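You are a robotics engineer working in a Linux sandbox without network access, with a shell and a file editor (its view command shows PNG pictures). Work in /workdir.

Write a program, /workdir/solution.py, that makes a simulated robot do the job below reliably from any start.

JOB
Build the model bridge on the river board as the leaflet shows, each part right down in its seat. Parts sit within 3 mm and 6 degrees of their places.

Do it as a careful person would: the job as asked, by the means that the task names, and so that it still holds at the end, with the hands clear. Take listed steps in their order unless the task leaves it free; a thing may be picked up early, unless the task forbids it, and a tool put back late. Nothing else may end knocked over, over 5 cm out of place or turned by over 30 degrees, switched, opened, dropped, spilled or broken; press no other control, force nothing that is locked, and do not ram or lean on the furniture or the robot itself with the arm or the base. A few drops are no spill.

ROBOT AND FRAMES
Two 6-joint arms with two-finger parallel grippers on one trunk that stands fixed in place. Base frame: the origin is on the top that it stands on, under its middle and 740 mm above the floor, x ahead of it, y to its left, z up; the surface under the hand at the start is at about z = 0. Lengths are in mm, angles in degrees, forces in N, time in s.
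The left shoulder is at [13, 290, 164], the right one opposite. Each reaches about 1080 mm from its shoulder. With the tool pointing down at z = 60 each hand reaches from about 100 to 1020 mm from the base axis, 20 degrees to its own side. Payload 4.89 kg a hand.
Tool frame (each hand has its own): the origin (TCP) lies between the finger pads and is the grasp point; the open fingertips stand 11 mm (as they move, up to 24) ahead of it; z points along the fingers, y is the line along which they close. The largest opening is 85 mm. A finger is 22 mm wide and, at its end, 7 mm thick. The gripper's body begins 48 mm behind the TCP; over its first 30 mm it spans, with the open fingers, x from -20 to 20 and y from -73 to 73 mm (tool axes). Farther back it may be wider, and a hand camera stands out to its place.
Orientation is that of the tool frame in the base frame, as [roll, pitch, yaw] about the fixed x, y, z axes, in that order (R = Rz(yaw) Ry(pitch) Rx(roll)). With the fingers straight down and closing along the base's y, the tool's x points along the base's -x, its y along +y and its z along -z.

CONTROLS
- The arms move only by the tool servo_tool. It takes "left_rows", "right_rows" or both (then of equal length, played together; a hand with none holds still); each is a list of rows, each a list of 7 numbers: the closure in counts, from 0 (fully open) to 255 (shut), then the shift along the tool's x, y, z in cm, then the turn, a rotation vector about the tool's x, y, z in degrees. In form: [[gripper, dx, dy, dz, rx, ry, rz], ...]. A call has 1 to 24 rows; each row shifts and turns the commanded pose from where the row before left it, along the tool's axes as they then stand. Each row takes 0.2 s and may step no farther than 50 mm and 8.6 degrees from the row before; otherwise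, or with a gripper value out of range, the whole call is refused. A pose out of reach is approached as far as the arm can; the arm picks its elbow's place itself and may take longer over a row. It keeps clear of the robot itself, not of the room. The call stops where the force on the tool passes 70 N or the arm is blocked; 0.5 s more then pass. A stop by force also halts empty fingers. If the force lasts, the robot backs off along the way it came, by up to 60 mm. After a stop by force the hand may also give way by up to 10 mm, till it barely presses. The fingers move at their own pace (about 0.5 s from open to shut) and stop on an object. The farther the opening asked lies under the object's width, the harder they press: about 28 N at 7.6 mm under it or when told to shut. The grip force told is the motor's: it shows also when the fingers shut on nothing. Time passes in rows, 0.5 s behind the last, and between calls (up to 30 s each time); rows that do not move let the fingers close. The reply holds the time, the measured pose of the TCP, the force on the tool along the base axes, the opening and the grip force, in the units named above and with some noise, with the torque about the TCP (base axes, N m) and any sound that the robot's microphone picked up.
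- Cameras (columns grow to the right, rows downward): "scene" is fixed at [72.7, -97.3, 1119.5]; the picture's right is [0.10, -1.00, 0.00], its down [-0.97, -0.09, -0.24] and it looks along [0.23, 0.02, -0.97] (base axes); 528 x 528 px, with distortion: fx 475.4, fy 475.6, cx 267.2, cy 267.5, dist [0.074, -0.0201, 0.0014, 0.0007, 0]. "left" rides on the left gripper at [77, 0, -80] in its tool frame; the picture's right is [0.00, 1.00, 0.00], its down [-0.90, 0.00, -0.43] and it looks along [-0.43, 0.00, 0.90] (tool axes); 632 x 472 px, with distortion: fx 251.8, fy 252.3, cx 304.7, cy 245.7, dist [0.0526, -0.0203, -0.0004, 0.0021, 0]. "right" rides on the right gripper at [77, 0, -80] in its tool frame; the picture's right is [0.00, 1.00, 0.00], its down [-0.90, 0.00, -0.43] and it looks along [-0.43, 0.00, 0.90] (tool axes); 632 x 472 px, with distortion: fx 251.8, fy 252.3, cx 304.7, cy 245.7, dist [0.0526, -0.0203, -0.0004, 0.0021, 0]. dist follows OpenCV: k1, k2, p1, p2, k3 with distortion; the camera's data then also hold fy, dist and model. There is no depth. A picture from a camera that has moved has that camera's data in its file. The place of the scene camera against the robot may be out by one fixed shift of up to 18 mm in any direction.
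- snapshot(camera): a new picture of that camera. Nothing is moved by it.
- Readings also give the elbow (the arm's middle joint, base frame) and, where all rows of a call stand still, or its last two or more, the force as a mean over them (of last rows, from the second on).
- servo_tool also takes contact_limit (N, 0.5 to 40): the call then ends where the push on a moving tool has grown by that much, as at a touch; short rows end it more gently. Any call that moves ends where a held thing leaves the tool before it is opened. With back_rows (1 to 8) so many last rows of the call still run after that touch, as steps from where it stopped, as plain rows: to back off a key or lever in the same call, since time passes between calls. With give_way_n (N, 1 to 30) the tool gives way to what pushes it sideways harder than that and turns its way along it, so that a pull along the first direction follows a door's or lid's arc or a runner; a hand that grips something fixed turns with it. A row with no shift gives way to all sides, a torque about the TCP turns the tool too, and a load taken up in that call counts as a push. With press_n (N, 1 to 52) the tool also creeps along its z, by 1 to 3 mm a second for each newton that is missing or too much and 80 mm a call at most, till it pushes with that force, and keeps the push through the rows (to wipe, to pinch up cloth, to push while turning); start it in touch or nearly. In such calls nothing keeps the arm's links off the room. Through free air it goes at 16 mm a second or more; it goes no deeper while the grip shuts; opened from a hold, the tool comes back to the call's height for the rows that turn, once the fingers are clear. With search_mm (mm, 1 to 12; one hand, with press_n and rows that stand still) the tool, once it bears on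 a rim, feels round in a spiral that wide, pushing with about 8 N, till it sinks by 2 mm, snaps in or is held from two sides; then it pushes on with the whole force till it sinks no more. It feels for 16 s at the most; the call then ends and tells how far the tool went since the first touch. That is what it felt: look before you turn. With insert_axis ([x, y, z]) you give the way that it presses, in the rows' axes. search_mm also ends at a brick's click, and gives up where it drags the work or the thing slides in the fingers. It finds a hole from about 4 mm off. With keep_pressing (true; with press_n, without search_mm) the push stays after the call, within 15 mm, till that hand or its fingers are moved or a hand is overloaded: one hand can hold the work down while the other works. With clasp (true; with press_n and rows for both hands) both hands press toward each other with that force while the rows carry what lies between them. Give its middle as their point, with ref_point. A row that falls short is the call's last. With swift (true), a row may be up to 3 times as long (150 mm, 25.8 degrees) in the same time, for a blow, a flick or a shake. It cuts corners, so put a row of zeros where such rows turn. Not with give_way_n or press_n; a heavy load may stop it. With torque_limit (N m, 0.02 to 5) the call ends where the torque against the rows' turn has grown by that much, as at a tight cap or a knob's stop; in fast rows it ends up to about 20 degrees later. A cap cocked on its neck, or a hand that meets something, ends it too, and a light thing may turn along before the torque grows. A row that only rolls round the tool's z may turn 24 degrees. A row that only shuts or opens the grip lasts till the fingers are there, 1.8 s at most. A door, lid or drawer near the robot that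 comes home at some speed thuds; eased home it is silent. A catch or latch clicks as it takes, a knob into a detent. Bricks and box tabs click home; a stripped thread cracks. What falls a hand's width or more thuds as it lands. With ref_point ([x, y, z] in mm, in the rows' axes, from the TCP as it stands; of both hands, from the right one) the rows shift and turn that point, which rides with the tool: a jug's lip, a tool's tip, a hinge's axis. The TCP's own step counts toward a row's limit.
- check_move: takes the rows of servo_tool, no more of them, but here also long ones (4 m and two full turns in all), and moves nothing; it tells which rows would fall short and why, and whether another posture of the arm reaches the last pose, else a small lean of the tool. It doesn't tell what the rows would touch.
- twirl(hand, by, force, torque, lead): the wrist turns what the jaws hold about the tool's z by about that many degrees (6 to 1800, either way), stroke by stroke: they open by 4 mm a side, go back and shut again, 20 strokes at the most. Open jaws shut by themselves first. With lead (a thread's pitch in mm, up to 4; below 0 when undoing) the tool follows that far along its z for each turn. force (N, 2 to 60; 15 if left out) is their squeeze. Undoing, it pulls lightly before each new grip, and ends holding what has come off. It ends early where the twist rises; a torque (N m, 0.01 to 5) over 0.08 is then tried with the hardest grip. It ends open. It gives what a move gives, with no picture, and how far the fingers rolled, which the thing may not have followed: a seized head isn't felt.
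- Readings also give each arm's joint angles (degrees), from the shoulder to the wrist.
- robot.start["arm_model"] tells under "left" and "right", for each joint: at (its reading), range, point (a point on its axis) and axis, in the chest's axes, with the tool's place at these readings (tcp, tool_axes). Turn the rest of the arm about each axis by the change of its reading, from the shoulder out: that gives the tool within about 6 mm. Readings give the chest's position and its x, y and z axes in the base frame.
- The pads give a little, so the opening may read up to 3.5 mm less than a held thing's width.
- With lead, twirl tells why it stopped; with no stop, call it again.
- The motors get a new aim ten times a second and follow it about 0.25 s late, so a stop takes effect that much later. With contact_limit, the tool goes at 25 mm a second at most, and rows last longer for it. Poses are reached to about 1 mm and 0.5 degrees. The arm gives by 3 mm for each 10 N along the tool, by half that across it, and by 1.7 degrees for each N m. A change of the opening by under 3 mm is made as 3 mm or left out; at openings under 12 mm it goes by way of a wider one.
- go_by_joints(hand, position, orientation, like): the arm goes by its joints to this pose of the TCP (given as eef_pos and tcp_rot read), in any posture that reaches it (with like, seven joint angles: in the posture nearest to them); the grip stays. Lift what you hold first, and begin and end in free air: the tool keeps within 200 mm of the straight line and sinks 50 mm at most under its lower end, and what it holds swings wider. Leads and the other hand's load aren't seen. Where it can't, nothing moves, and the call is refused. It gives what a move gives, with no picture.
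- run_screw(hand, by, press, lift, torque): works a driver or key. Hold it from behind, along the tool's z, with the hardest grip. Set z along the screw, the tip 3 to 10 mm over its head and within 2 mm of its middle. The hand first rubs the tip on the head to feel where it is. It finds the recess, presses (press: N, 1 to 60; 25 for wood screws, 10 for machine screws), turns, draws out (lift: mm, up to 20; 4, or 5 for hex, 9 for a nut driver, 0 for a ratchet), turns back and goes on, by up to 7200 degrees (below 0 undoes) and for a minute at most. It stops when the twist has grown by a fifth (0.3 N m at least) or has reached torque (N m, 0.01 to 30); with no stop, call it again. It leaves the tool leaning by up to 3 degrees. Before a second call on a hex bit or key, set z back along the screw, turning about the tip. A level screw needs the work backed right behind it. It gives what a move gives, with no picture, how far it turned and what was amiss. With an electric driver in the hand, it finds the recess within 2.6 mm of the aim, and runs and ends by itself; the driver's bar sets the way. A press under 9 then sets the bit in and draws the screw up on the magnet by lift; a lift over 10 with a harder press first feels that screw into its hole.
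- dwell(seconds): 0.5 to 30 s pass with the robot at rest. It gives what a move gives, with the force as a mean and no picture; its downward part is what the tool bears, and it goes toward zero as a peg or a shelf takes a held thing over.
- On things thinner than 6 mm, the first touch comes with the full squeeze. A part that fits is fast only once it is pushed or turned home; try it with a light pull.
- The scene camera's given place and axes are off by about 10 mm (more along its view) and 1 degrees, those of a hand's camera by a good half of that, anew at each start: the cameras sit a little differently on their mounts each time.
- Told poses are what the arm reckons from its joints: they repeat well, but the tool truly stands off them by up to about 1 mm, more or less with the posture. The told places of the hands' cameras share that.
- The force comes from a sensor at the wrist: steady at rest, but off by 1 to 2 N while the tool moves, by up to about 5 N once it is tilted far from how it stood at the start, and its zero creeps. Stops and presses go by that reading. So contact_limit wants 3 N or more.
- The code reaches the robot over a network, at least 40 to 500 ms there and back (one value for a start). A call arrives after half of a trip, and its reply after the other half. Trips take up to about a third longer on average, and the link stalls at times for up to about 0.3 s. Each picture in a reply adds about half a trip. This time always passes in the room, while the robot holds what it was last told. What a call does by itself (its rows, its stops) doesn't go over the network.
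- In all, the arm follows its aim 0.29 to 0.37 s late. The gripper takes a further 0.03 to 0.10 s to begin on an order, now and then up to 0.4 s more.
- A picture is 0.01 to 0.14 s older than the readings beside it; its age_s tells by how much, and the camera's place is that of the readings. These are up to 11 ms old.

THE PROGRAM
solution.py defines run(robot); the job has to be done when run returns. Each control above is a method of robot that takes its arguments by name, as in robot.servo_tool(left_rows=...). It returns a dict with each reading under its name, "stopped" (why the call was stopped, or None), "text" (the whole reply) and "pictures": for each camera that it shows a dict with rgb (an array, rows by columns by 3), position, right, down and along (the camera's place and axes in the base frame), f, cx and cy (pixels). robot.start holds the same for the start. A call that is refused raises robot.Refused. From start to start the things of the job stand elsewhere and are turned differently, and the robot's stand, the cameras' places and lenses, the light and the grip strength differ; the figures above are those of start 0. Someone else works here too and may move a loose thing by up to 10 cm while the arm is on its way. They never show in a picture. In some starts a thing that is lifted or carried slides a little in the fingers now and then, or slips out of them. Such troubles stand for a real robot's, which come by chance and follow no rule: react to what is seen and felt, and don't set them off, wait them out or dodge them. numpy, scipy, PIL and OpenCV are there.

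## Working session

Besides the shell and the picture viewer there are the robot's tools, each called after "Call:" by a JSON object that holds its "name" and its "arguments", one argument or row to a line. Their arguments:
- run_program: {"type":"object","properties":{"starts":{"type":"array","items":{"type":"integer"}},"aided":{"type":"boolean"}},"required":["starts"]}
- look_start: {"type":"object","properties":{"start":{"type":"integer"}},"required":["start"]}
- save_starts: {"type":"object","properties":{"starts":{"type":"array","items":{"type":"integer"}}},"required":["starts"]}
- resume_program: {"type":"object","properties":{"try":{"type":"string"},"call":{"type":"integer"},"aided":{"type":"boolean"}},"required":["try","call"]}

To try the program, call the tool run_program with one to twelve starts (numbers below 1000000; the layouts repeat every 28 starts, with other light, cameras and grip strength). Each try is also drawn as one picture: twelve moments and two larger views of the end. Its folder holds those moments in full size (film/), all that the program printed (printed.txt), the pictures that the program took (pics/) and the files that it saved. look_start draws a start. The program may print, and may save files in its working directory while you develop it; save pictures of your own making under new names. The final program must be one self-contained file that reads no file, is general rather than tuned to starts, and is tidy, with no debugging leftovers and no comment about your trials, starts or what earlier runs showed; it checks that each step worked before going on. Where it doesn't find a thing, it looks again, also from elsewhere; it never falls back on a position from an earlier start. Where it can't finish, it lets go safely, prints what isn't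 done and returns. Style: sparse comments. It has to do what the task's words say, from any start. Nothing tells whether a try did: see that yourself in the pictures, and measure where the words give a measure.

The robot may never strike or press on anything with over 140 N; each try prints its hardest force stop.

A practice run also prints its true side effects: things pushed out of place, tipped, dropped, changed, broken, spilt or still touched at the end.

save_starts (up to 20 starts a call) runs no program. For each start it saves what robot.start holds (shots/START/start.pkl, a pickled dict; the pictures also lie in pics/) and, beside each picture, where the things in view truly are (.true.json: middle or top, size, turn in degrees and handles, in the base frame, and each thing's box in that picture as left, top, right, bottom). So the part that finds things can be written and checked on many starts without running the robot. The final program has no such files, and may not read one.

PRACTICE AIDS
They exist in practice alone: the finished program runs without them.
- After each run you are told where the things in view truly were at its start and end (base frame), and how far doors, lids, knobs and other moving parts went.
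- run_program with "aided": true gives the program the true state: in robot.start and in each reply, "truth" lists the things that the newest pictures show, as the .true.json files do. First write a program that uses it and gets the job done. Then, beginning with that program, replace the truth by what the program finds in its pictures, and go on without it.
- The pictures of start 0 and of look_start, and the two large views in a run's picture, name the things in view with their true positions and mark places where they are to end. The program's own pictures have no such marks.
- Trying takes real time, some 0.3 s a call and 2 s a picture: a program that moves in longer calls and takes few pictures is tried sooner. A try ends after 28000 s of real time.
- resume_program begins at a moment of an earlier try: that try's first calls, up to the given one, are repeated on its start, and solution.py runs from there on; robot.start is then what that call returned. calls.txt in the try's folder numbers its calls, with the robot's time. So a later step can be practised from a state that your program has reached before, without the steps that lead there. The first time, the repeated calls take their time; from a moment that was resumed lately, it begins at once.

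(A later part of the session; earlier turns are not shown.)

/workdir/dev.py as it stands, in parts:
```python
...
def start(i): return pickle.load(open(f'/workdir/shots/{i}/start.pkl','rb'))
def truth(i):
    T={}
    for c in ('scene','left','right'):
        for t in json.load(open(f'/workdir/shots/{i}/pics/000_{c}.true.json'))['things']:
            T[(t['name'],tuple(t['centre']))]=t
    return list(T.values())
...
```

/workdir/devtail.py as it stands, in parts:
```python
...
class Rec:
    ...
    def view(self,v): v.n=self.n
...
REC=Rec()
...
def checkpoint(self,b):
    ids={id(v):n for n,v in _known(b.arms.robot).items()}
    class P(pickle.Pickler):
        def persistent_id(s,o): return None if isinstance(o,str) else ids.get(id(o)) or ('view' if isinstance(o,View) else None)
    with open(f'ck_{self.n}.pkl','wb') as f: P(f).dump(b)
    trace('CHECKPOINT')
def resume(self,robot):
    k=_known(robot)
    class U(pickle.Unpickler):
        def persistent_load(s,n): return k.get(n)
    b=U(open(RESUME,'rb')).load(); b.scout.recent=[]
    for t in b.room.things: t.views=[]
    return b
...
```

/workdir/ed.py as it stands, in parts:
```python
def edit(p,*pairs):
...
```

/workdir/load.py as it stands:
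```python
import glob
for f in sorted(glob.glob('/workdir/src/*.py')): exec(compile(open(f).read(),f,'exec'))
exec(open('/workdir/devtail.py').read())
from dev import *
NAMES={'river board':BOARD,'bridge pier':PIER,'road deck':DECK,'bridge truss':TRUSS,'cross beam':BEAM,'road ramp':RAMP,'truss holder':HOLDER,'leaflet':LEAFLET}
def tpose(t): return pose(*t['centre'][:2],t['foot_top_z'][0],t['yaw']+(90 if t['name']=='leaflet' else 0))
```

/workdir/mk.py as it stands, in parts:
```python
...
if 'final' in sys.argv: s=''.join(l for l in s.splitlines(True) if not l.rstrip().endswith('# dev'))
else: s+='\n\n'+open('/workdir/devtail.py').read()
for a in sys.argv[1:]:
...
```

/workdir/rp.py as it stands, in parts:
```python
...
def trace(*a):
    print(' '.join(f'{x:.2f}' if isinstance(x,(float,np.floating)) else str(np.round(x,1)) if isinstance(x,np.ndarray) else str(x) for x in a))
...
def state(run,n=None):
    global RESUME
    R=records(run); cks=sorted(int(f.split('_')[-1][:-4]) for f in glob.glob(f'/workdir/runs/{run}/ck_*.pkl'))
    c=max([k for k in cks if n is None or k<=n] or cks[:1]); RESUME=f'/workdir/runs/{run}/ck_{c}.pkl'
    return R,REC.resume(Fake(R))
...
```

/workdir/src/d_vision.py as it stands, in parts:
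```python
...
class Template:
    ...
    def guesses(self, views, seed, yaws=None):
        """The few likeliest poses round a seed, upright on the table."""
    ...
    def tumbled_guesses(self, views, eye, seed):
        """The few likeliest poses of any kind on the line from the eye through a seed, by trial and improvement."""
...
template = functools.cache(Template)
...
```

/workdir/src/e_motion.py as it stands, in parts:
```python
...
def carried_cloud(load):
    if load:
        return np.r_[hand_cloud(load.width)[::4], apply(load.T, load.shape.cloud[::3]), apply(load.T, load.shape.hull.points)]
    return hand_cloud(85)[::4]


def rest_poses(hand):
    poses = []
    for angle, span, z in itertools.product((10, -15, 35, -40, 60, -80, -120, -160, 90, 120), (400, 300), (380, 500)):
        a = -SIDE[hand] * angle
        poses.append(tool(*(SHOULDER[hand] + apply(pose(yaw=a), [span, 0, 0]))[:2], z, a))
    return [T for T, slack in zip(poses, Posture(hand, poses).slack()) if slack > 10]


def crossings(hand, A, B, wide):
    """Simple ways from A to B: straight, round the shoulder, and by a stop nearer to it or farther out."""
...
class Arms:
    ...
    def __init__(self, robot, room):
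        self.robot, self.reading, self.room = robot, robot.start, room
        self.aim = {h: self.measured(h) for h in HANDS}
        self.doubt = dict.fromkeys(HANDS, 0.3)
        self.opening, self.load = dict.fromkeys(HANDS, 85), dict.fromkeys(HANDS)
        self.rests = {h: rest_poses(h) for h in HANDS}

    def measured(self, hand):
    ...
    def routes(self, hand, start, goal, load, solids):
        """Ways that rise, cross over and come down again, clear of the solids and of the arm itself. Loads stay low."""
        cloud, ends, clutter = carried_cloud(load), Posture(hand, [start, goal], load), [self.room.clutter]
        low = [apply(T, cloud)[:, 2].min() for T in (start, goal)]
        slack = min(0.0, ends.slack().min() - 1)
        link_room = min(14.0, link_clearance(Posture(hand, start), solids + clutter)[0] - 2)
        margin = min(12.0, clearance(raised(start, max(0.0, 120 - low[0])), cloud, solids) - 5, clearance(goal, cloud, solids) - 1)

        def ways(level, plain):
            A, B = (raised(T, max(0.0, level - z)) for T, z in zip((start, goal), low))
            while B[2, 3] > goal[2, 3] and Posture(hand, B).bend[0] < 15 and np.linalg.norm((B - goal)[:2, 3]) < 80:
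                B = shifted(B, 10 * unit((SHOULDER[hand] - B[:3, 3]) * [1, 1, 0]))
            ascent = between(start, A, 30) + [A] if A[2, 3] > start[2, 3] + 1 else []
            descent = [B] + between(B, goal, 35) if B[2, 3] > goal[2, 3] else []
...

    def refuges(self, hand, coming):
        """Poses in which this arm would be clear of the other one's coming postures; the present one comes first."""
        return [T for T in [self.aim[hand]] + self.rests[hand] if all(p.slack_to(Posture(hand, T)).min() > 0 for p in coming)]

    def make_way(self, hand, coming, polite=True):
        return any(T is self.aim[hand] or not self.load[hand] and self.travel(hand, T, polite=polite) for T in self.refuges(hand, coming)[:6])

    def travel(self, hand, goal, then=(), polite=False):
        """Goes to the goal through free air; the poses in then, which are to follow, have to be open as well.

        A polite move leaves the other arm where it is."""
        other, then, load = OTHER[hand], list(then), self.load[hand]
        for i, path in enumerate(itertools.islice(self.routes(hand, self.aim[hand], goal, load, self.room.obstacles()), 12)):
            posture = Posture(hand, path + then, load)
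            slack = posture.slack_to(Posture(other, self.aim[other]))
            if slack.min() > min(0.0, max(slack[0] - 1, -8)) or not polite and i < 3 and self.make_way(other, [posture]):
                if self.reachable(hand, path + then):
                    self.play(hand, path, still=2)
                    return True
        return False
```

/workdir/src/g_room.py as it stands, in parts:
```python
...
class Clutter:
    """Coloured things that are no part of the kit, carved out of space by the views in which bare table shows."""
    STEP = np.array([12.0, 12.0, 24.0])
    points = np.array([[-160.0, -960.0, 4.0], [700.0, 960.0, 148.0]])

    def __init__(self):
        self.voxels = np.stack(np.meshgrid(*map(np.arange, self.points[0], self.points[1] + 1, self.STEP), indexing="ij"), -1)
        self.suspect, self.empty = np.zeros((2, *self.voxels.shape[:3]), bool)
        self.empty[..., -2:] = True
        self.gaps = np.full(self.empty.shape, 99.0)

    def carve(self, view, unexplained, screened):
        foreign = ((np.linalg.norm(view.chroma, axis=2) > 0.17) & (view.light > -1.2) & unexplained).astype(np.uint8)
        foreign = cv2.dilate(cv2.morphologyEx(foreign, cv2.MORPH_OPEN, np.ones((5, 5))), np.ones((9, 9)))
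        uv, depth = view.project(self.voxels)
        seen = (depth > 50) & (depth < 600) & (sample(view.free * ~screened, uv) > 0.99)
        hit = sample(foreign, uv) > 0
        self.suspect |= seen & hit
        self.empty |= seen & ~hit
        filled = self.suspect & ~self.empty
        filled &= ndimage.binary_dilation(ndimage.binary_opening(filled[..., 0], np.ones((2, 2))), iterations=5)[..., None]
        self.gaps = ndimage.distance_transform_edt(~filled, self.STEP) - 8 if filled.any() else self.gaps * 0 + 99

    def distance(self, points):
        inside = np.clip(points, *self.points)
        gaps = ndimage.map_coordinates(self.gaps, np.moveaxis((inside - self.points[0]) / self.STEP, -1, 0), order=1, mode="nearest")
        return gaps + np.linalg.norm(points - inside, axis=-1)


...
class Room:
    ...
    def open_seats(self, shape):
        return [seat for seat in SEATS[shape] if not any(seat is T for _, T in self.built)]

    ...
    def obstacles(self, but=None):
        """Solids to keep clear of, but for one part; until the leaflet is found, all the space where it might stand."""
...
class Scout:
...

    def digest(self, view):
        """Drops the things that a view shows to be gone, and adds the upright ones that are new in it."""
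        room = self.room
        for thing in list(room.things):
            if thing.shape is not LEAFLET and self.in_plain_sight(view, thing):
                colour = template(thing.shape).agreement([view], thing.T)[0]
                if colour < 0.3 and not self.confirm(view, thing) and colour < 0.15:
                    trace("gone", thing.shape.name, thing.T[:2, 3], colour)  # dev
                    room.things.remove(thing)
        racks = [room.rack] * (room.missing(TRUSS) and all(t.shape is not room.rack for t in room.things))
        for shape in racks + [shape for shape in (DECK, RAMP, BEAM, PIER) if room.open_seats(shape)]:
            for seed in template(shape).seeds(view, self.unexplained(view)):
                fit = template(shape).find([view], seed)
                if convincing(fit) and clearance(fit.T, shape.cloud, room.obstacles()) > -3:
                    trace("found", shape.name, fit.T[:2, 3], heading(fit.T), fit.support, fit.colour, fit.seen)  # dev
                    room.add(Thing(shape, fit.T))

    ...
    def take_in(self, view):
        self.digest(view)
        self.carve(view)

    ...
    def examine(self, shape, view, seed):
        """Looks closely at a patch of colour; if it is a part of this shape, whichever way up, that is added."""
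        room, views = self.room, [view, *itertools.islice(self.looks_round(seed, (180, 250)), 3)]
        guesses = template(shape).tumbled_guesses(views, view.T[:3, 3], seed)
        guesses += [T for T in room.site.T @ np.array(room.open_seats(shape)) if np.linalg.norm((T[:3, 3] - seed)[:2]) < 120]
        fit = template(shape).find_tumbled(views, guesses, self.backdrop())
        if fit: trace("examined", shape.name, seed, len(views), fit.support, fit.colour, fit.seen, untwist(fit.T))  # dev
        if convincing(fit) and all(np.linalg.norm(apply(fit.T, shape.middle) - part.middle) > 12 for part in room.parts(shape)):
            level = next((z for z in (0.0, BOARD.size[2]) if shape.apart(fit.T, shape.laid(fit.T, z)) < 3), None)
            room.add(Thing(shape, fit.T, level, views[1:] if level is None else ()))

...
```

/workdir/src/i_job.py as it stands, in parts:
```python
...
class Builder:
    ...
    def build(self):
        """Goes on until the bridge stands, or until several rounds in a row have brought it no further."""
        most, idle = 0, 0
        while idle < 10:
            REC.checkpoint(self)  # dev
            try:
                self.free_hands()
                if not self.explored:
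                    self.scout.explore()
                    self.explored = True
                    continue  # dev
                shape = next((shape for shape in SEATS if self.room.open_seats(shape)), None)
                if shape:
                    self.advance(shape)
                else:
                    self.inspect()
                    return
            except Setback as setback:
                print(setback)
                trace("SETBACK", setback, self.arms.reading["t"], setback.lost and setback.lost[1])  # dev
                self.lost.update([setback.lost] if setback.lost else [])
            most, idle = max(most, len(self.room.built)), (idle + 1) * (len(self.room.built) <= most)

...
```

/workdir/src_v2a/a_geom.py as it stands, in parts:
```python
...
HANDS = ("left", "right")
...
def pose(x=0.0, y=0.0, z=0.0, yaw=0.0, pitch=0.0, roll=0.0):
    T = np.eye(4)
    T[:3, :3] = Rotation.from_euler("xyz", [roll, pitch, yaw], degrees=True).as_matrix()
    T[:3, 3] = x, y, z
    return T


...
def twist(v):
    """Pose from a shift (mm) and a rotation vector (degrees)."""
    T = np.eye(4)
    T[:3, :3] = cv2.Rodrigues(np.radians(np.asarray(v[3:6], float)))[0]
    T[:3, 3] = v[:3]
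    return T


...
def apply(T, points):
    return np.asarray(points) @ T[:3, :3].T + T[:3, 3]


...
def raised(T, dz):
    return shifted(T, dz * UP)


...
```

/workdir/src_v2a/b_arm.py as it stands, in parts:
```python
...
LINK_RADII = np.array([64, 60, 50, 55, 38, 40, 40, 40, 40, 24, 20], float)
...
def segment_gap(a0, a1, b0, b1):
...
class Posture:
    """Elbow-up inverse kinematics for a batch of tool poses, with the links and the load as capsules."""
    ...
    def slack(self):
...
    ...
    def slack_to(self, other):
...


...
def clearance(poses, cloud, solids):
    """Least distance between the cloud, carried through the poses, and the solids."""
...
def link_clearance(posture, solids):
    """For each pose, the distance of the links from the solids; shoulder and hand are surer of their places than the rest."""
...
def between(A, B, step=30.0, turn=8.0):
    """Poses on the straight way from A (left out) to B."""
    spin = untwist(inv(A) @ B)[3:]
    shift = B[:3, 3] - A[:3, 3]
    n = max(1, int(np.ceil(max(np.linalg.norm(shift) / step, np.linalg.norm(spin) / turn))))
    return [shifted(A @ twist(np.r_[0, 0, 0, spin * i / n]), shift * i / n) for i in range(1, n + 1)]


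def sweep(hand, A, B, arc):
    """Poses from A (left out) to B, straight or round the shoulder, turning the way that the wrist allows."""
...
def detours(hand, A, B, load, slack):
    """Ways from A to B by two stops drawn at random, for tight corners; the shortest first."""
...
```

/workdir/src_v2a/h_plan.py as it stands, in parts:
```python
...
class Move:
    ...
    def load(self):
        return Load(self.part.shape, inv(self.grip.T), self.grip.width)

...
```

```bash
cd /workdir && cat src/b_arm.py
```

```text
# ---------------------------------------------------------------- the robot's own shape

SHOULDER = {"left": np.array([60.0, 420.0, 164.0]), "right": np.array([60.0, -420.0, 164.0])}
SIDE = {"left": -1.0, "right": 1.0}
UPPER, FOREARM, WRIST_OFFSET, WRIST_LINK, TOOL_LENGTH = 425.0, 392.0, 134.0, 100.0, 242.0
LINK_RADII = np.array([64, 60, 50, 55, 38, 40, 40, 40, 40, 24, 20], float)
LINK_PAIRS = [(i, j) for i in (0, 1, 2) for j in range(5, 11)] + [(4, j) for j in range(7, 11)]
MAST = (np.array([[0, 0, 0], [-105, 0, 110], [-5, 0, 110]], float),
        np.array([[0, 0, 20], [55, 0, 110], [-190, 0, 950]], float), np.array([52.0, 27.0, 22.0]))


def segment_gap(a0, a1, b0, b1):
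    u, v, w = a1 - a0, b1 - b0, a0 - b0
    a, b, c, d, e = dot(u, u) + 1e-9, dot(u, v), dot(v, v) + 1e-9, dot(u, w), dot(v, w)
    s = np.clip((b * e - c * d) / np.maximum(a * c - b * b, 1e-9), 0, 1)
    t = np.clip((b * s + e) / c, 0, 1)
    s = np.clip((b * t - d) / a, 0, 1)
    return np.linalg.norm(w + s[..., None] * u - t[..., None] * v, axis=-1)


class Posture:
    """Elbow-up inverse kinematics for a batch of tool poses, with the links and the load as capsules."""

    def __init__(self, hand, poses, load=None):
        T = np.asarray(poses).reshape(-1, 4, 4)
        base, side = SHOULDER[hand], SIDE[hand]
        tx, ty, tz, tcp = (T[:, :3, i] for i in range(4))
        wrist = tcp - TOOL_LENGTH * tz
        d = wrist - base
        span = np.hypot(d[:, 0], d[:, 1])
        pan = np.arctan2(d[:, 1], d[:, 0]) - side * np.arcsin(np.clip(WRIST_OFFSET / span, 0, 1))
        out = np.c_[np.cos(pan), np.sin(pan), 0 * pan]
        left = np.cross(UP, out)
        aside = side * left
        link = unit(np.cross(tz, left))
        knuckle = wrist - WRIST_LINK * link - WRIST_OFFSET * aside
        r, h = dot(knuckle - base, out), knuckle[:, 2] - base[2]
        bend = np.arccos(np.clip((r * r + h * h - UPPER ** 2 - FOREARM ** 2) / (2 * UPPER * FOREARM), -1, 1))
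        lift = np.arctan2(r, h) - np.arctan2(FOREARM * np.sin(bend), UPPER + FOREARM * np.cos(bend))
        upper = np.sin(lift)[:, None] * out + np.cos(lift)[:, None] * UP
        elbow = base + UPPER * upper
        self.pan, self.lift, self.bend = np.degrees([pan, lift, bend])
        self.roll = np.degrees(np.arctan2(dot(np.cross(link, tx), tz), -dot(link, tx)))
        self.within = ((span > WRIST_OFFSET + 25) & (np.abs(self.pan) < 165) & (self.lift > -90) & (self.lift < 108)
                       & (self.bend > 9) & (self.bend < 162) & (np.abs(self.roll) < 171))
        ends = [(base * [1, 1, 0] + 0 * d, base + 20 * UP + 0 * d),
                (base + 38 * aside, base + 158 * aside),
                (base + 138 * aside, base + 138 * aside + 400 * upper),
                (elbow + 27 * aside, elbow + 147 * aside),
                (elbow + 7 * aside, knuckle + 7 * aside),
                (knuckle - 13 * aside, knuckle + 127 * aside),
                (wrist - 110 * link, wrist + 10 * link),
                (wrist - 20 * tz, wrist + 60 * tz),
                (wrist + 60 * tz, tcp - 85 * tz),
                (tcp - 35 * tz - 48 * ty, tcp - 35 * tz + 48 * ty),
                (tcp - 100 * tz + 40 * tx, tcp - 92 * tz + 82 * tx)]
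        self.hand, self.radii = hand, LINK_RADII
        if load:
            order, half = np.argsort(load.shape.size), np.diag(load.shape.size - load.shape.size.min()) / 2
            for side in (half[order[1]], -half[order[1]]):
                ends.append([tcp + T[:, :3, :3] @ apply(load.T, load.shape.middle + side + s * half[order[2]]) for s in (1, -1)])
            self.radii = np.r_[LINK_RADII, [load.shape.size.min() / 2] * 2]
        self.a, self.b = (np.stack(e, 1) for e in zip(*ends))

    def gaps_to(self, a, b, radii):
        gaps = segment_gap(self.a[:, :, None], self.b[:, :, None], a, b) - self.radii[:, None] - radii
        return gaps.min((1, 2))

    def slack(self):
        """For each pose, the room to spare before the arm would refuse it for its joints, itself, the mast or the other arm's foot."""
        i, j = np.array(LINK_PAIRS).T
        own = segment_gap(self.a[:, i], self.b[:, i], self.a[:, j], self.b[:, j]) - LINK_RADII[i] - LINK_RADII[j]
        own = (own - np.where(j == 10, 22, 38)).min(1)
        foot = SHOULDER[OTHER[self.hand]]
        fixed = np.minimum(self.gaps_to(*MAST) - 16, self.gaps_to(foot * [1, 1, 0], foot + 20 * UP, LINK_RADII[0]) - 26)
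        return np.where(self.within, np.minimum(own, fixed), -99.0)

    def slack_to(self, other):
        return self.gaps_to(other.a[:, None], other.b[:, None], other.radii) - 24


def fingertip(gap):
    return float(np.interp(gap, [0, 18, 32, 45, 65, 85], [24.1, 24.2, 23.4, 21.8, 17.4, 10.9]))


def gripper_pieces(gap):
    """Corner points of the two fingers, their linkages and the palm, in the tool frame."""
    tip, half, pieces = fingertip(gap), gap / 2, []
    for s in (1, -1):
        pieces.append(np.r_[box_points((-11, 11), (s * half, s * (half + 7)), (tip, tip - 38)),
                            box_points((-8, 8), (s * (half + 13),), (tip - 20, tip - 38))])
        pieces.append(np.r_[box_points((-13.5, 13.5), (s * (half + 1), s * (half + 19)), (tip - 38, tip - 50)),
                            box_points((-13.5, 13.5), (s * (0.6 * half + 47),), (0.6 * tip - 55, 0.6 * tip - 72)),
                            box_points((-19.5, 19.5), (s * half, s * (half + 14)), (tip - 50,)),
                            box_points((-19.5, 19.5), (s * 6, s * 30), (-75, -82))])
    pieces.append(np.r_[box_points((-20, 20), (-36, 36), (-62, -140)), box_points((-37, 37), (-18, 18), (-64, -140))])
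    return pieces


def surface_points(corners, step):
    points = []
    for a, b, c in corners[ConvexHull(corners).simplices]:
        n = int(max(np.linalg.norm(b - a), np.linalg.norm(c - a), np.linalg.norm(c - b)) / step * 1.5) + 1
        points += [a + (b - a) * i / n + (c - a) * j / n for i in range(n + 1) for j in range(n + 1 - i)]
    points = np.array(points)
    return np.r_[corners, points[np.unique(np.round(points / step), axis=0, return_index=True)[1]]]


@functools.cache
def hand_cloud(gap):
    pieces = gripper_pieces(gap) + [box_points((58, 98), (-24, 24), (-70, -112)), box_points((30, 70), (-12, 12), (-92, -125))]
    return np.vstack([surface_points(p, 4.0 if i in (0, 2) else 8.0) for i, p in enumerate(pieces)])


def clearance(poses, cloud, solids):
    """Least distance between the cloud, carried through the poses, and the solids."""
    poses = np.asarray(poses).reshape(-1, 4, 4)
    points = (cloud @ poses[:, :3, :3].transpose(0, 2, 1) + poses[:, None, :3, 3])
    low, high, least = points.min(1), points.max(1), 40.0
    for solid in solids:
        near = ((low < solid.points.max(0) + least) & (high > solid.points.min(0) - least)).all(1)
        if near.any():
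            least = min(least, solid.distance(points[near].reshape(-1, 3)).min())
    return least


def link_clearance(posture, solids):
    """For each pose, the distance of the links from the solids; shoulder and hand are surer of their places than the rest."""
    t = np.linspace(0, 1, 9)[:, None, None, None]
    points = posture.a[:, 1:9] * (1 - t) + posture.b[:, 1:9] * t
    radii = np.broadcast_to(LINK_RADII[1:9] - [10, 0, 0, 0, 0, 0, 0, 10], points.shape[:3])
    gaps, low = np.full(radii.shape, 40.0), points[..., 2] - radii - 40
    for solid in solids:
        near = low < solid.points[:, 2].max()
        gaps[near] = np.minimum(gaps[near], solid.distance(points[near]) - radii[near])
    return gaps.min((0, 2))


def between(A, B, step=30.0, turn=8.0):
    """Poses on the straight way from A (left out) to B."""
    spin = untwist(inv(A) @ B)[3:]
    shift = B[:3, 3] - A[:3, 3]
    n = max(1, int(np.ceil(max(np.linalg.norm(shift) / step, np.linalg.norm(spin) / turn))))
    return [shifted(A @ twist(np.r_[0, 0, 0, spin * i / n]), shift * i / n) for i in range(1, n + 1)]


def sweep(hand, A, B, arc):
    """Poses from A (left out) to B, straight or round the shoulder, turning the way that the wrist allows."""
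    ends = Posture(hand, [A, B])
    yaws, leans = [], []
    for T, guess in zip((A, B), ends.pan + ends.roll):
        spin = swing(-UP, T[:3, 2])
        yaws.append(guess + wrap(heading(twist(np.r_[0, 0, 0, -spin]) @ T @ FINGERS_DOWN) - guess))
        leans.append(spin @ pose(yaw=yaws[-1])[:3, :3])

    def places(t):
        line = A[:3, 3] * (1 - t) + B[:3, 3] * t
        a, b = (complex(*(T[:2, 3] - SHOULDER[hand][:2])) for T in (A, B))
        z = (abs(a) * (1 - t) + abs(b) * t) * np.exp(1j * (np.angle(a) * (1 - t) + np.angle(b) * t))
        return np.c_[SHOULDER[hand][:2] + np.c_[z.real, z.imag], line[:, 2]] if arc else line

    length = np.linalg.norm(np.diff(places(np.linspace(0, 1, 20)[:, None]), axis=0), axis=1).sum()
    turn = np.hypot(yaws[1] - yaws[0], np.linalg.norm(leans[1] - leans[0]))
    t = np.linspace(0, 1, int(max(length / 44, turn / 8)) + 2)[1:, None]
    headings = twists(places(t), UP * (yaws[0] * (1 - t) + yaws[1] * t))
    return list(headings @ twists(0 * t * UP, leans[0] * (1 - t) + leans[1] * t) @ FINGERS_DOWN)


def detours(hand, A, B, load, slack):
    """Ways from A to B by two stops drawn at random, for tight corners; the shortest first."""
    def free(a, b):
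        return Posture(hand, sweep(hand, a, b, False), load).slack().min() > slack

    rng, line = np.random.default_rng(0), np.array([A] + sweep(hand, A, B, False))
    stops = line[rng.integers(len(line), size=400)] @ twists(np.zeros((400, 3)), rng.normal(0, [14, 14, 30], (400, 3)))
    stops[:, :3, 3] += np.c_[rng.normal(0, 70, (400, 2)), rng.exponential(50, 400)]
    stops = stops[Posture(hand, stops, load).slack() > 4][:160]
    ways = [[A, a, b, B] for a, b in itertools.product([T for T in stops if free(A, T)], [T for T in stops if free(T, B)])]
    ways.sort(key=lambda way: np.linalg.norm(np.diff(way, axis=0)[:, :3] * [100, 100, 100, 1], axis=(1, 2)).sum())
    return (way for way in ways[:400] if free(way[1], way[2]))
```

```bash
cd /workdir && export OMP_NUM_THREADS=1 OPENBLAS_NUM_THREADS=1; cat > why.py <<'E'
def why(b,hand,start,goal,load,solids,levels=None):
    clutter=[b.room.clutter]; cloud=carried_cloud(load); low=[apply(T, cloud)[:, 2].min() for T in (start, goal)]
    ends=Posture(hand,[start,goal],load); trace('ends slack',ends.slack(),'pan',ends.pan,'roll',ends.roll,'link',link_clearance(ends,solids+clutter),'margin',clearance(raised(start, max(0.0, 120 - low[0])), cloud, solids),clearance(goal,cloud,solids),'low',np.array(low))
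    for level in levels or [24,66]*bool(load)+[120,220]:
        A, B = (raised(T, max(0.0, level - z)) for T, z in zip((start, goal), low))
        ascent = between(start, A, 30) + [A] if A[2, 3] > start[2, 3] + 1 else []
        descent = [B] + between(B, goal, 35) if B[2, 3] > goal[2, 3] else []
        for stops,arc in list(crossings(hand,A,B,level>=120)):
            onward=[T for a, c in itertools.pairwise(stops) for T in sweep(hand, a, c, arc)] + descent
            p=Posture(hand,ascent+onward,load); s=p.slack(); k=s.argmin()
            dense = [T for a, c in itertools.pairwise([A] + onward) for T in between(a, c, 16, 6)]
            trace(level,len(stops),arc,'slack',s.min(),k,len(s),'roll',np.abs(np.diff(p.roll)).max(initial=0),'link',link_clearance(p,solids+clutter).min(),'cl',clearance(dense,cloud,solids+clutter*(level<120)))
    trace('detours',len(list(itertools.islice(detours(hand,A,B,load,0),20))))
E
cat > t_a.py <<'E'
exec(open('/workdir/rp.py').read()); exec(open('/workdir/why.py').read())
R,b=state('015_start14',244)
a=b.arms
why(b,'left',a.aim['left'],a.rests['left'][0],None,b.room.obstacles())
for i in range(241,245):
    if R[i][0]=='servo_tool': print(i,R[i][2]['left_eef_pos'],R[i][2]['left_tcp_rot'],R[i][2]['left_joint angles'])
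R,b=state('015_start15',304)
a=b.arms; print([ (i,R[i][0],R[i][2]['text'][:150] if R[i][0]=='check_move' else '') for i in range(295,305)])
E
python t_a.py
```

```text
ends slack [45.6 45.6] pan [-68.7  29.6] roll [-12.6 -19.6] link [36.9 40. ] margin 40.00 40.00 low [249.1 369.1]
120 2 False slack 45.64 0 17 roll 2.46 link 7.70 cl 40.00
120 2 True slack 45.64 0 20 roll 0.53 link 7.77 cl 40.00
120 3 False slack 45.64 0 19 roll 1.72 link 7.69 cl 40.00
120 3 True slack 45.64 0 19 roll 0.93 link 7.84 cl 40.00
120 3 False slack 45.64 0 20 roll 1.08 link 7.71 cl 40.00
120 3 True slack 45.64 0 20 roll 0.66 link 7.75 cl 40.00
120 3 False slack 45.64 0 18 roll 3.38 link 7.62 cl 40.00
120 3 True slack 45.64 0 18 roll 1.82 link 7.50 cl 40.00
220 2 False slack 45.64 0 17 roll 2.46 link 7.70 cl 40.00
220 2 True slack 45.64 0 20 roll 0.53 link 7.77 cl 40.00
220 3 False slack 45.64 0 19 roll 1.72 link 7.69 cl 40.00
220 3 True slack 45.64 0 19 roll 0.93 link 7.84 cl 40.00
220 3 False slack 45.64 0 20 roll 1.08 link 7.71 cl 40.00
220 3 True slack 45.64 0 20 roll 0.66 link 7.75 cl 40.00
220 3 False slack 45.64 0 18 roll 3.38 link 7.62 cl 40.00
220 3 True slack 45.64 0 18 roll 1.82 link 7.50 cl 40.00
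detours 20
241 [139.2, -173.3, 154.6] [-179.6, -45.1, 26.0] [84.9, 30.2, 0.0, 85.7, 95.8, 131.3, -61.3]
243 [152.7, -184.6, 260.2] [179.8, 0.0, 98.7] [68.7, 15.2, 0.0, 85.4, 100.7, 90.2, -12.6]
[(295, 'servo_tool', ''), (296, 'servo_tool', ''), (297, 'check_move', 'left hand would fall short: row 4, 5, 6, 7, 24 (row 4: the arm would meet the other arm; short by 19.0 mm and 0.0 degrees; no clear posture reaches th'), (298, 'check_move', 'left hand would fall short: row 4, 5, 6, 7, 8, 9, 10, 24 (row 4: the arm would meet the other arm; short by 19.0 mm and 0.0 degrees; no clear posture '), (299, 'check_move', 'left hand would fall short: row 4, 5, 6, 7, 24 (row 4: the arm would meet the other arm; short by 19.0 mm and 0.0 degrees; no clear posture reaches th'), (300, 'check_move', 'left hand would fall short: row 4, 5, 6, 7, 24 (row 4: the arm would meet the other arm; short by 19.0 mm and 0.0 degrees; no clear posture reaches th'), (301, 'check_move', 'left hand would fall short: row 4, 5, 6, 7, 8, 9, 10, 24 (row 4: the arm would meet the other arm; short by 19.0 mm and 0.0 degrees; no clear posture '), (302, 'check_move', 'left hand would fall short: row 4, 5, 6, 7, 8, 9, 10, 24 (row 4: the arm would meet the other arm; short by 19.0 mm and 0.0 degrees; no clear posture '), (303, 'check_move', 'left hand would fall short: row 4, 5, 24 (row 4: the arm would meet the other arm; short by 19.0 mm and 0.0 degrees; no clear posture reaches the last'), (304, 'check_move', 'left hand would fall short: row 4, 5, 6, 24 (row 4: the arm would meet the other arm; short by 19.0 mm and 0.0 degrees; no clear posture reaches the l')]
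```

```bash
cd /workdir && export OMP_NUM_THREADS=1 OPENBLAS_NUM_THREADS=1; cat > t_a.py <<'E'
exec(open('/workdir/rp.py').read()); exec(open('/workdir/why.py').read())
R,b=state('015_start14',244)
a=b.arms
P=Posture('left',sweep('left',a.aim['left'],a.rests['left'][0],True))
print(link_clearance(P,b.room.obstacles()).round(),link_clearance(P,[b.room.clutter]).round(),P.pan.round())
c=b.room.clutter; g=c.voxels[c.gaps<-7]; 
lab,n=ndimage.label(c.gaps<-7)
for k in range(1,n+1):
    g=c.voxels[lab==k]; print(g.min(0),g.max(0),len(g))
print([ (t['name'],t['centre'],t['size']) for t in truth(14) if t['name'] not in NAMES])
R,b=state('015_start15',304)
a=b.arms; print(R[297][2]['text'][:700])
rd=R[296][2]; print(rd['left_eef_pos'],rd['left_tcp_rot'],rd['right_eef_pos'],rd['right_tcp_rot'],rd['left_joint angles'],rd['right_joint angles'])
T=pose(*rd['left_eef_pos'],*rd['left_tcp_rot'][::-1]); Rr=pose(*rd['right_eef_pos'],*rd['right_tcp_rot'][::-1])
Ts=[]
for r in R[297][1]['left_rows']:
    T=T@twist(np.array(r[1:])*[10,10,10,1,1,1]); Ts.append(T)
p,q=Posture('left',Ts),Posture('right',Rr)
print(p.slack_to(q).round(),p.slack().round())
g=segment_gap(p.a[3][:,None],p.b[3][:,None],q.a[0],q.b[0])-LINK_RADII[:,None]-LINK_RADII
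print(np.unravel_index(g.argmin(),g.shape),g.min(),Ts[3][:3,3]); print(np.sort(g.ravel())[:6],[np.unravel_index(k,g.shape) for k in np.argsort(g.ravel())[:6]])
E
python t_a.py
```

```text
[40. 40. 40. 40. 40. 40. 40. 40. 40. 40. 40. 40. 40. 40. 40. 40. 40. 40. 40. 40.] [28. 20. 14. 12. 10.  9.  8.  8.  8.  8. 11. 18. 26. 37. 40. 40. 40. 40. 40. 40.] [-64. -59. -54. -49. -45. -40. -35. -30. -25. -20. -15. -10.  -6.  -1.   4.   9.  14.  19.  24.  30.]
[-160. -324.    4.] [-124. -288.   52.] 13
[-160. -276.    4.] [ -4. -84. 100.] 178
[-160.   72.    4.] [ -4. 336. 100.] 477
[-160.  264.   28.] [-160.  264.   28.] 1
[-112. -336.    4.] [  -4. -216.  100.] 88
[ -28. -216.  100.] [  -4. -192.  100.] 5
[260. 480.   4.] [356. 660.  52.] 84
[320. 468.  52.] [332. 468.  52.] 2
[332. 492.  28.] [344. 504.  28.] 3
[]
left hand would fall short: row 4, 5, 6, 7, 24 (row 4: the arm would meet the other arm; short by 19.0 mm and 0.0 degrees; no clear posture reaches the last pose from here; it does with the tool turned by [-2.0, 14.0, -4.0] degrees about the base axes)
[226.0, -300.2, 57.2] [-179.7, 0.2, -154.5] [366.0, -163.5, 499.4] [179.9, 0.1, -140.5] [66.7, 41.2, 0.0, 76.9, 118.4, 90.2, 92.2] [20.3, -11.1, 0.0, 77.0, 65.9, 89.8, -19.2]
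[ 19.  27.  35.   6.   6.   7.  23.  49.  60.  62.  75.  94. 119. 150. 183. 219. 257. 296. 336. 336. 346. 359. 373. 378.] [ 17.  25.  39.  46.  46.  46.  46.  46.  45.  45.  45.  45.  46.  46.  46.  45.  45.  44.  37.  37.  27.  25.  12. -99.]
(np.int64(5), np.int64(9)) 30.48627222760662 [ 226.05 -299.72  202.17]
[30.49 34.8  68.81 76.9  82.52 93.76] [(np.int64(5), np.int64(9)), (np.int64(4), np.int64(9)), (np.int64(5), np.int64(8)), (np.int64(4), np.int64(8)), (np.int64(10), np.int64(0)), (np.int64(10), np.int64(1))]
```

```bash
cd /workdir && export OMP_NUM_THREADS=1 OPENBLAS_NUM_THREADS=1 && cat > e.py <<'E'
from ed import edit
edit('src/g_room.py',
("np.array([[-160.0, -960.0, 4.0], [700.0, 960.0, 148.0]])","np.array([[0.0, -960.0, 4.0], [696.0, 960.0, 148.0]])"),
("""    def digest(self, view):
        \"\"\"Drops the things that a view shows to be gone, and adds the upright ones that are new in it.\"\"\"""",
"""    def digest(self, view, but=None):
        \"\"\"Drops the things that a view shows to be gone, and adds the upright ones that are new in it, but for one shape.\"\"\""""),
("if room.open_seats(shape)]:\n            for seed","if room.open_seats(shape) and shape is not but]:\n            for seed"),
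("""        guesses = template(shape).tumbled_guesses(views, view.T[:3, 3], seed)
""","""        guesses = template(shape).tumbled_guesses(views, view.T[:3, 3], seed) + template(shape).guesses(views, seed)
"""),
("            self.digest(view)\n            colours","            self.digest(view, shape)\n            colours"),
)
edit('src/e_motion.py',
("""        self.rests = {h: rest_poses(h) for h in HANDS}
""","""        self.rests, self.link_room = {h: rest_poses(h) for h in HANDS}, 14.0
"""),
("link_room = min(14.0, link_cl","link_room = min(self.link_room, link_cl"),
(("    def refuges(self","    def make_way"),
'''    def refuges(self, hand, coming):
        """Poses in which this arm would be clear of the other one's coming postures: the roomy ones first, the present one best."""
        slacks = [(min(p.slack_to(Posture(hand, T)).min() for p in coming), T) for T in [self.aim[hand]] + self.rests[hand]]
        return [T for slack, T in sorted(slacks, key=lambda pair: pair[0] < 30) if slack > 0]

'''),
("""        return any(T is self.aim[hand] or not self.load[hand] and self.travel(hand, T, polite=polite) for T in self.refuges(hand, coming)[:6])
""","""        refuges = self.refuges(hand, coming)
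        moves = (T is self.aim[hand] or not self.load[hand] and self.travel(hand, T, polite=polite) for T in refuges[:6])
        return any(moves) or any(T is self.aim[hand] for T in refuges)
"""),
("""            if slack.min() > min(0.0, max(slack[0] - 1, -8)) or not polite and i < 3 and self.make_way(other, [posture]):
""","""            if slack.min() < 30 and not polite and i < 3 and self.make_way(other, [posture]) or slack.min() > np.clip(slack[0] - 1, -8, 0):
"""))
edit('src/i_job.py',
("""            REC.checkpoint(self)  # dev
""","""            self.arms.link_room = 14.0 if idle < 6 else 4.0
            REC.checkpoint(self)  # dev
"""))
edit('devtail.py',("b.scout.recent=[]","b.scout.recent=[]; b.arms.link_room=14.0"))
E
python e.py && python mk.py && time python simplan.py 5 9 13 18 21 26 2>&1 | tail -8
```

```text
2169 lines
5  pL2 pL9(3s) dL15 tL1 tL2 bR2 bL2 bL3 rR2 rR2 DONE 12s rows 591
9  pL1 pL2 dL2 tL2 tL2 bR2 bR2 bL2 rR2 rR6(6s) DONE 11s rows 473
13  pL2 pR4 dL2 rR7>[ 320. -120.]l0(4s) rR7>[160. -80.]l0 bR6>[ 440. -200.]l0 bR6>[ 440. -520.]l0 tR2 tL6 bR2 bL3 bR7 rR2 rL7 DONE 15s rows 989
18  pL2 pL2 dL2 tL2 tL2 bL2 bR2 bL3 rR1 rR20>[160.  80.]l0 rL1 DONE 5s rows 502
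21  pL1 pR4 dL9 tR4 tR7 bR2 bR2 bR2 rR2 rR2 DONE 6s rows 540
26  pR2 pR5 dL2 rR6>[240. -80.]l0 rR7>[360. -80.]l0 bR4>[ 360. -320.]l0(3s) bR5>[440. -80.]l0(4s) tR1 tL4 bR2 bR3 bR4 rR1 rL7 DONE 17s rows 923
real	1m6.187s
user	1m3.638s
sys	0m0.248s
```

Call:
{"name": "run_program", "arguments": {
  "starts": [13,14,5,9,18,21,26]
}}

```text
start 13: the program ran to its end; ended at 666 s after 341 calls; force stops 0; side effects: none; picture: runs/016_start13/film.png
truly, at the start (base frame, mm): river board middle [238.0, -382.0, 10.0], turned -85.0 degrees; bridge pier middle [342.0, -63.0, 23.0], turned -148.0 degrees; road ramp middle [459.0, -799.0, 24.0], turned 149.0 degrees; bridge pier middle [456.0, -162.0, 23.0], turned 156.0 degrees; road ramp middle [172.0, -743.0, 24.0], turned 150.0 degrees; road deck middle [238.0, 47.0, 7.0], turned -8.0 degrees; bridge truss middle [351.0, -386.0, 48.0], turned -87.0 degrees; bridge truss middle [395.0, -383.0, 48.0], turned -87.0 degrees; cross beam middle [358.0, -237.0, 10.0], turned -57.0 degrees; cross beam middle [365.0, -630.0, 10.0], turned -44.0 degrees; cross beam middle [290.0, -804.0, 10.0], turned 47.0 degrees; truss holder middle [373.0, -385.0, 13.0], turned -87.0 degrees; leaflet middle [604.0, -359.0, 133.0], turned -89.0 degrees; antler piece middle [315.0, 149.0, 56.0], turned -90.0 degrees; moose muzzle middle [315.0, 187.0, 38.0], turned -90.0 degrees
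truly, at the end (base frame, mm): river board middle [239.0, -381.0, 10.0], turned -86.0 degrees; bridge pier middle [232.0, -294.0, 37.0], turned -86.0 degrees; road ramp middle [227.0, -222.0, 38.0], turned -86.0 degrees; bridge pier middle [246.0, -469.0, 37.0], turned 94.0 degrees; road ramp middle [251.0, -541.0, 38.0], turned 94.0 degrees; road deck middle [239.0, -382.0, 55.0], turned -86.0 degrees; bridge truss middle [261.0, -381.0, 89.0], turned -86.0 degrees; bridge truss middle [217.0, -383.0, 89.0], turned -86.0 degrees; cross beam middle [236.0, -340.0, 122.0], turned -87.0 degrees; cross beam middle [239.0, -382.0, 122.0], turned 93.0 degrees; cross beam middle [242.0, -424.0, 122.0], turned 94.0 degrees; truss holder middle [373.0, -385.0, 13.0], turned -87.0 degrees; leaflet middle [604.0, 490.0, 133.0], turned -90.0 degrees; leaflet middle [604.0, -359.0, 133.0], turned -89.0 degrees; leg piece middle [315.0, 713.0, 64.0], turned -90.0 degrees; oval plinth middle [280.0, 490.0, 11.0], turned -90.0 degrees
The bridge is built.

start 14: the program ran to its end; ended at 606 s after 297 calls; force stops 0; side effects: none; picture: runs/016_start14/film.png
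truly, at the start (base frame, mm): river board middle [285.0, 2.0, 10.0], turned -90.0 degrees; bridge pier middle [100.0, 279.0, 23.0], turned -161.0 degrees; road ramp middle [559.0, -345.0, 24.0], turned -142.0 degrees; bridge pier middle [425.0, 181.0, 23.0], turned -166.0 degrees; road ramp middle [189.0, -379.0, 24.0], turned 59.0 degrees; road deck middle [450.0, 341.0, 7.0], turned 160.0 degrees; bridge truss middle [386.0, 30.0, 48.0], turned -92.0 degrees; bridge truss middle [430.0, 28.0, 48.0], turned -92.0 degrees; cross beam middle [418.0, -112.0, 10.0], turned -104.0 degrees; cross beam middle [138.0, -193.0, 10.0], turned -134.0 degrees; cross beam middle [459.0, -246.0, 10.0], turned 155.0 degrees; leaflet middle [603.0, -59.0, 133.0], turned -90.0 degrees; truss holder middle [408.0, 29.0, 13.0], turned -92.0 degrees
truly, at the end (base frame, mm): river board middle [286.0, 3.0, 10.0], turned -90.0 degrees; bridge pier middle [285.0, -84.0, 37.0], turned -90.0 degrees; road ramp middle [287.0, 163.0, 38.0], turned -90.0 degrees; bridge pier middle [286.0, 92.0, 37.0], turned -90.0 degrees; road ramp middle [285.0, -156.0, 38.0], turned 90.0 degrees; road deck middle [286.0, 4.0, 55.0], turned 90.0 degrees; bridge truss middle [264.0, 3.0, 89.0], turned -90.0 degrees; bridge truss middle [308.0, 3.0, 89.0], turned -90.0 degrees; cross beam middle [286.0, 3.0, 122.0], turned -90.0 degrees; cross beam middle [287.0, 45.0, 122.0], turned -90.0 degrees; cross beam middle [286.0, -39.0, 122.0], turned 90.0 degrees; truss holder middle [408.0, 29.0, 13.0], turned -92.0 degrees; leaflet middle [603.0, -59.0, 133.0], turned -90.0 degrees
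the ramp slipped out of the right hand
The bridge is built.

start 5: the program ran to its end; ended at 579 s after 321 calls; force stops 0; side effects: none; picture: runs/016_start5/film.png
truly, at the start (base frame, mm): river board middle [140.0, 68.0, 10.0], turned -91.0 degrees; bridge pier middle [307.0, 236.0, 23.0], turned 21.0 degrees; road ramp middle [221.0, -219.0, 24.0], turned -8.0 degrees; bridge pier middle [-82.0, 80.0, 23.0], turned -135.0 degrees; road ramp middle [350.0, -345.0, 24.0], turned -122.0 degrees; road deck middle [218.0, 410.0, 7.0], turned -43.0 degrees; bridge truss middle [264.0, 65.0, 48.0], turned -110.0 degrees; bridge truss middle [306.0, 50.0, 48.0], turned -110.0 degrees; cross beam middle [244.0, 239.0, 10.0], turned 49.0 degrees; cross beam middle [376.0, -234.0, 10.0], turned -92.0 degrees; leaflet middle [457.0, 51.0, 133.0], turned -90.0 degrees; truss holder middle [285.0, 57.0, 13.0], turned -110.0 degrees
truly, at the end (base frame, mm): river board middle [140.0, 68.0, 10.0], turned -91.0 degrees; bridge pier middle [141.0, 156.0, 37.0], turned 90.0 degrees; road ramp middle [139.0, -92.0, 41.0], turned 90.0 degrees; bridge pier middle [140.0, -20.0, 37.0], turned 90.0 degrees; road ramp middle [142.0, 228.0, 38.0], turned -91.0 degrees; road deck middle [140.0, 68.0, 55.0], turned 90.0 degrees; bridge truss middle [162.0, 68.0, 89.0], turned -90.0 degrees; bridge truss middle [118.0, 68.0, 89.0], turned -90.0 degrees; cross beam middle [141.0, 110.0, 122.0], turned 90.0 degrees; cross beam middle [140.0, 68.0, 122.0], turned 90.0 degrees; cross beam middle [140.0, 26.0, 122.0], turned -90.0 degrees; truss holder middle [285.0, 57.0, 13.0], turned -110.0 degrees; leaflet middle [457.0, 51.0, 133.0], turned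 -90.0 degrees
the pier is no longer where it was
the left hand found no way to the ramp
the left hand found no way to the ramp
the left hand found no way to the ramp
the left hand found no way to the ramp
the left hand found no way to the ramp
the left hand found no way to the ramp
The bridge is built.

start 9: the program ran to its end; ended at 551 s after 320 calls; force stops 0; side effects: none; picture: runs/016_start9/film.png
truly, at the start (base frame, mm): river board middle [297.0, 23.0, 10.0], turned -91.0 degrees; bridge pier middle [295.0, 293.0, 23.0], turned -115.0 degrees; road ramp middle [117.0, 36.0, 24.0], turned 56.0 degrees; bridge pier middle [415.0, 185.0, 23.0], turned -151.0 degrees; road ramp middle [526.0, -331.0, 24.0], turned 5.0 degrees; road deck middle [325.0, 457.0, 7.0], turned -3.0 degrees; bridge truss middle [399.0, -12.0, 48.0], turned -84.0 degrees; bridge truss middle [443.0, -7.0, 48.0], turned -84.0 degrees; cross beam middle [245.0, -307.0, 10.0], turned 89.0 degrees; cross beam middle [430.0, -246.0, 10.0], turned -93.0 degrees; cross beam middle [321.0, -262.0, 10.0], turned 120.0 degrees; leaflet middle [598.0, -37.0, 133.0], turned -92.0 degrees; truss holder middle [421.0, -9.0, 13.0], turned -84.0 degrees
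truly, at the end (base frame, mm): river board middle [298.0, 23.0, 10.0], turned -92.0 degrees; bridge pier middle [300.0, 111.0, 37.0], turned -92.0 degrees; road ramp middle [302.0, 183.0, 38.0], turned -92.0 degrees; bridge pier middle [295.0, -65.0, 37.0], turned -92.0 degrees; road ramp middle [293.0, -137.0, 38.0], turned 88.0 degrees; road deck middle [297.0, 23.0, 55.0], turned -92.0 degrees; bridge truss middle [276.0, 23.0, 89.0], turned -92.0 degrees; bridge truss middle [320.0, 22.0, 89.0], turned -92.0 degrees; cross beam middle [299.0, 65.0, 122.0], turned 89.0 degrees; cross beam middle [297.0, 23.0, 122.0], turned -91.0 degrees; cross beam middle [296.0, -19.0, 122.0], turned 88.0 degrees; truss holder middle [421.0, -10.0, 13.0], turned -84.0 degrees; leaflet middle [598.0, -37.0, 133.0], turned -92.0 degrees
the deck slipped out of the left hand
the deck slipped out of the left hand
a beam does not seem to be in its seat
The bridge is built.

start 18: the program ran to its end; ended at 541 s after 310 calls; force stops 0; side effects: none; picture: runs/016_start18/film.png
truly, at the start (base frame, mm): river board middle [294.0, 33.0, 10.0], turned -89.0 degrees; bridge pier middle [400.0, 486.0, 23.0], turned -2.0 degrees; road ramp middle [138.0, 45.0, 24.0], turned -79.0 degrees; bridge pier middle [447.0, 351.0, 23.0], turned 133.0 degrees; road ramp middle [140.0, -171.0, 24.0], turned 79.0 degrees; road deck middle [269.0, 353.0, 7.0], turned -1.0 degrees; bridge truss middle [417.0, 2.0, 48.0], turned -92.0 degrees; bridge truss middle [461.0, 0.0, 48.0], turned -92.0 degrees; cross beam middle [449.0, 177.0, 10.0], turned -157.0 degrees; cross beam middle [226.0, -306.0, 10.0], turned -167.0 degrees; cross beam middle [404.0, -256.0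, 10.0], turned 163.0 degrees; leaflet middle [597.0, 17.0, 133.0], turned -91.0 degrees; truss holder middle [439.0, 1.0, 13.0], turned -92.0 degrees
truly, at the end (base frame, mm): river board middle [294.0, 34.0, 10.0], turned -89.0 degrees; bridge pier middle [293.0, 122.0, 37.0], turned -89.0 degrees; road ramp middle [292.0, 194.0, 38.0], turned -89.0 degrees; bridge pier middle [296.0, -54.0, 37.0], turned 91.0 degrees; road ramp middle [296.0, -125.0, 38.0], turned 91.0 degrees; road deck middle [294.0, 34.0, 55.0], turned -89.0 degrees; bridge truss middle [272.0, 34.0, 89.0], turned -89.0 degrees; bridge truss middle [317.0, 35.0, 89.0], turned -89.0 degrees; cross beam middle [294.0, 77.0, 122.0], turned -89.0 degrees; cross beam middle [295.0, 34.0, 122.0], turned -90.0 degrees; cross beam middle [295.0, -7.0, 122.0], turned 91.0 degrees; truss holder middle [439.0, 1.0, 13.0], turned -92.0 degrees; leaflet middle [597.0, 17.0, 133.0], turned -91.0 degrees
The bridge is built.

start 21: the program ran to its end; ended at 488 s after 265 calls; force stops 0; side effects: none; picture: runs/016_start21/film.png
truly, at the start (base frame, mm): river board middle [139.0, -3.0, 10.0], turned 93.0 degrees; bridge pier middle [194.0, 359.0, 23.0], turned -34.0 degrees; road ramp middle [309.0, -269.0, 24.0], turned -123.0 degrees; bridge pier middle [280.0, 235.0, 23.0], turned 146.0 degrees; road ramp middle [493.0, -326.0, 24.0], turned 59.0 degrees; road deck middle [425.0, 375.0, 7.0], turned 128.0 degrees; bridge truss middle [351.0, -14.0, 48.0], turned -104.0 degrees; bridge truss middle [394.0, -25.0, 48.0], turned -104.0 degrees; cross beam middle [317.0, -153.0, 10.0], turned 171.0 degrees; cross beam middle [444.0, -422.0, 10.0], turned 76.0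 degrees; leaflet middle [576.0, 1.0, 133.0], turned -92.0 degrees; truss holder middle [373.0, -19.0, 13.0], turned -104.0 degrees
truly, at the end (base frame, mm): river board middle [139.0, -3.0, 10.0], turned 93.0 degrees; bridge pier middle [144.0, -91.0, 37.0], turned -87.0 degrees; road ramp middle [130.0, 156.0, 38.0], turned -87.0 degrees; bridge pier middle [134.0, 85.0, 37.0], turned 93.0 degrees; road ramp middle [148.0, -163.0, 38.0], turned 93.0 degrees; road deck middle [139.0, -3.0, 55.0], turned 93.0 degrees; bridge truss middle [117.0, -4.0, 89.0], turned -87.0 degrees; bridge truss middle [161.0, -1.0, 89.0], turned -87.0 degrees; cross beam middle [136.0, 39.0, 122.0], turned -87.0 degrees; cross beam middle [139.0, -2.0, 122.0], turned 93.0 degrees; cross beam middle [141.0, -44.0, 122.0], turned 93.0 degrees; truss holder middle [373.0, -19.0, 13.0], turned -104.0 degrees; antler piece middle [315.0, 549.0, 56.0], turned -90.0 degrees; slotted holder middle [315.0, 625.0, 13.0], turned -90.0 degrees
The bridge is built.

start 26: the program ran to its end; ended at 689 s after 382 calls; force stops 1, the hardest at 70 N; side effects: none; picture: runs/016_start26/film.png
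truly, at the start (base frame, mm): river board middle [245.0, -381.0, 10.0], turned -89.0 degrees; bridge pier middle [462.0, -161.0, 23.0], turned 3.0 degrees; road ramp middle [127.0, -758.0, 24.0], turned 122.0 degrees; bridge pier middle [347.0, -167.0, 23.0], turned -58.0 degrees; road ramp middle [251.0, -852.0, 24.0], turned -86.0 degrees; road deck middle [344.0, -9.0, 7.0], turned 144.0 degrees; bridge truss middle [367.0, -452.0, 48.0], turned -81.0 degrees; bridge truss middle [411.0, -446.0, 48.0], turned -81.0 degrees; cross beam middle [402.0, -207.0, 10.0], turned 176.0 degrees; cross beam middle [338.0, -697.0, 10.0], turned 120.0 degrees; cross beam middle [416.0, -645.0, 10.0], turned 5.0 degrees; antler piece middle [315.0, 149.0, 56.0], turned -90.0 degrees; moose muzzle middle [315.0, 187.0, 38.0], turned -90.0 degrees; fir sapling middle [315.0, 225.0, 44.0], turned -90.0 degrees; slotted holder middle [315.0, 225.0, 13.0], turned -90.0 degrees; moose scarf middle [315.0, 263.0, 43.0], turned -90.0 degrees
truly, at the end (base frame, mm): river board middle [245.0, -381.0, 10.0], turned -89.0 degrees; bridge pier middle [246.0, -470.0, 37.0], turned -89.0 degrees; road ramp middle [244.0, -221.0, 38.0], turned -89.0 degrees; bridge pier middle [244.0, -294.0, 37.0], turned -89.0 degrees; road ramp middle [246.0, -541.0, 38.0], turned 91.0 degrees; road deck middle [245.0, -381.0, 55.0], turned 91.0 degrees; bridge truss middle [223.0, -382.0, 89.0], turned -89.0 degrees; bridge truss middle [267.0, -382.0, 89.0], turned -89.0 degrees; cross beam middle [245.0, -382.0, 122.0], turned 90.0 degrees; cross beam middle [244.0, -340.0, 122.0], turned 90.0 degrees; cross beam middle [245.0, -424.0, 122.0], turned -90.0 degrees; truss holder middle [390.0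, -449.0, 13.0], turned -81.0 degrees; leaflet middle [604.0, 490.0, 133.0], turned -90.0 degrees; leaflet middle [608.0, -383.0, 133.0], turned -91.0 degrees; fir sapling middle [315.0, 301.0, 44.0], turned -90.0 degrees; moose scarf middle [315.0, 263.0, 43.0], turned -90.0 degrees
the left hand was stopped: stopped in row 1 (left hand): the force on the tool passed its limit at 70 N (the readings are from after the stop); the commanded pose is now the measured one
the ramp slipped out of the right hand
The bridge is built.
```

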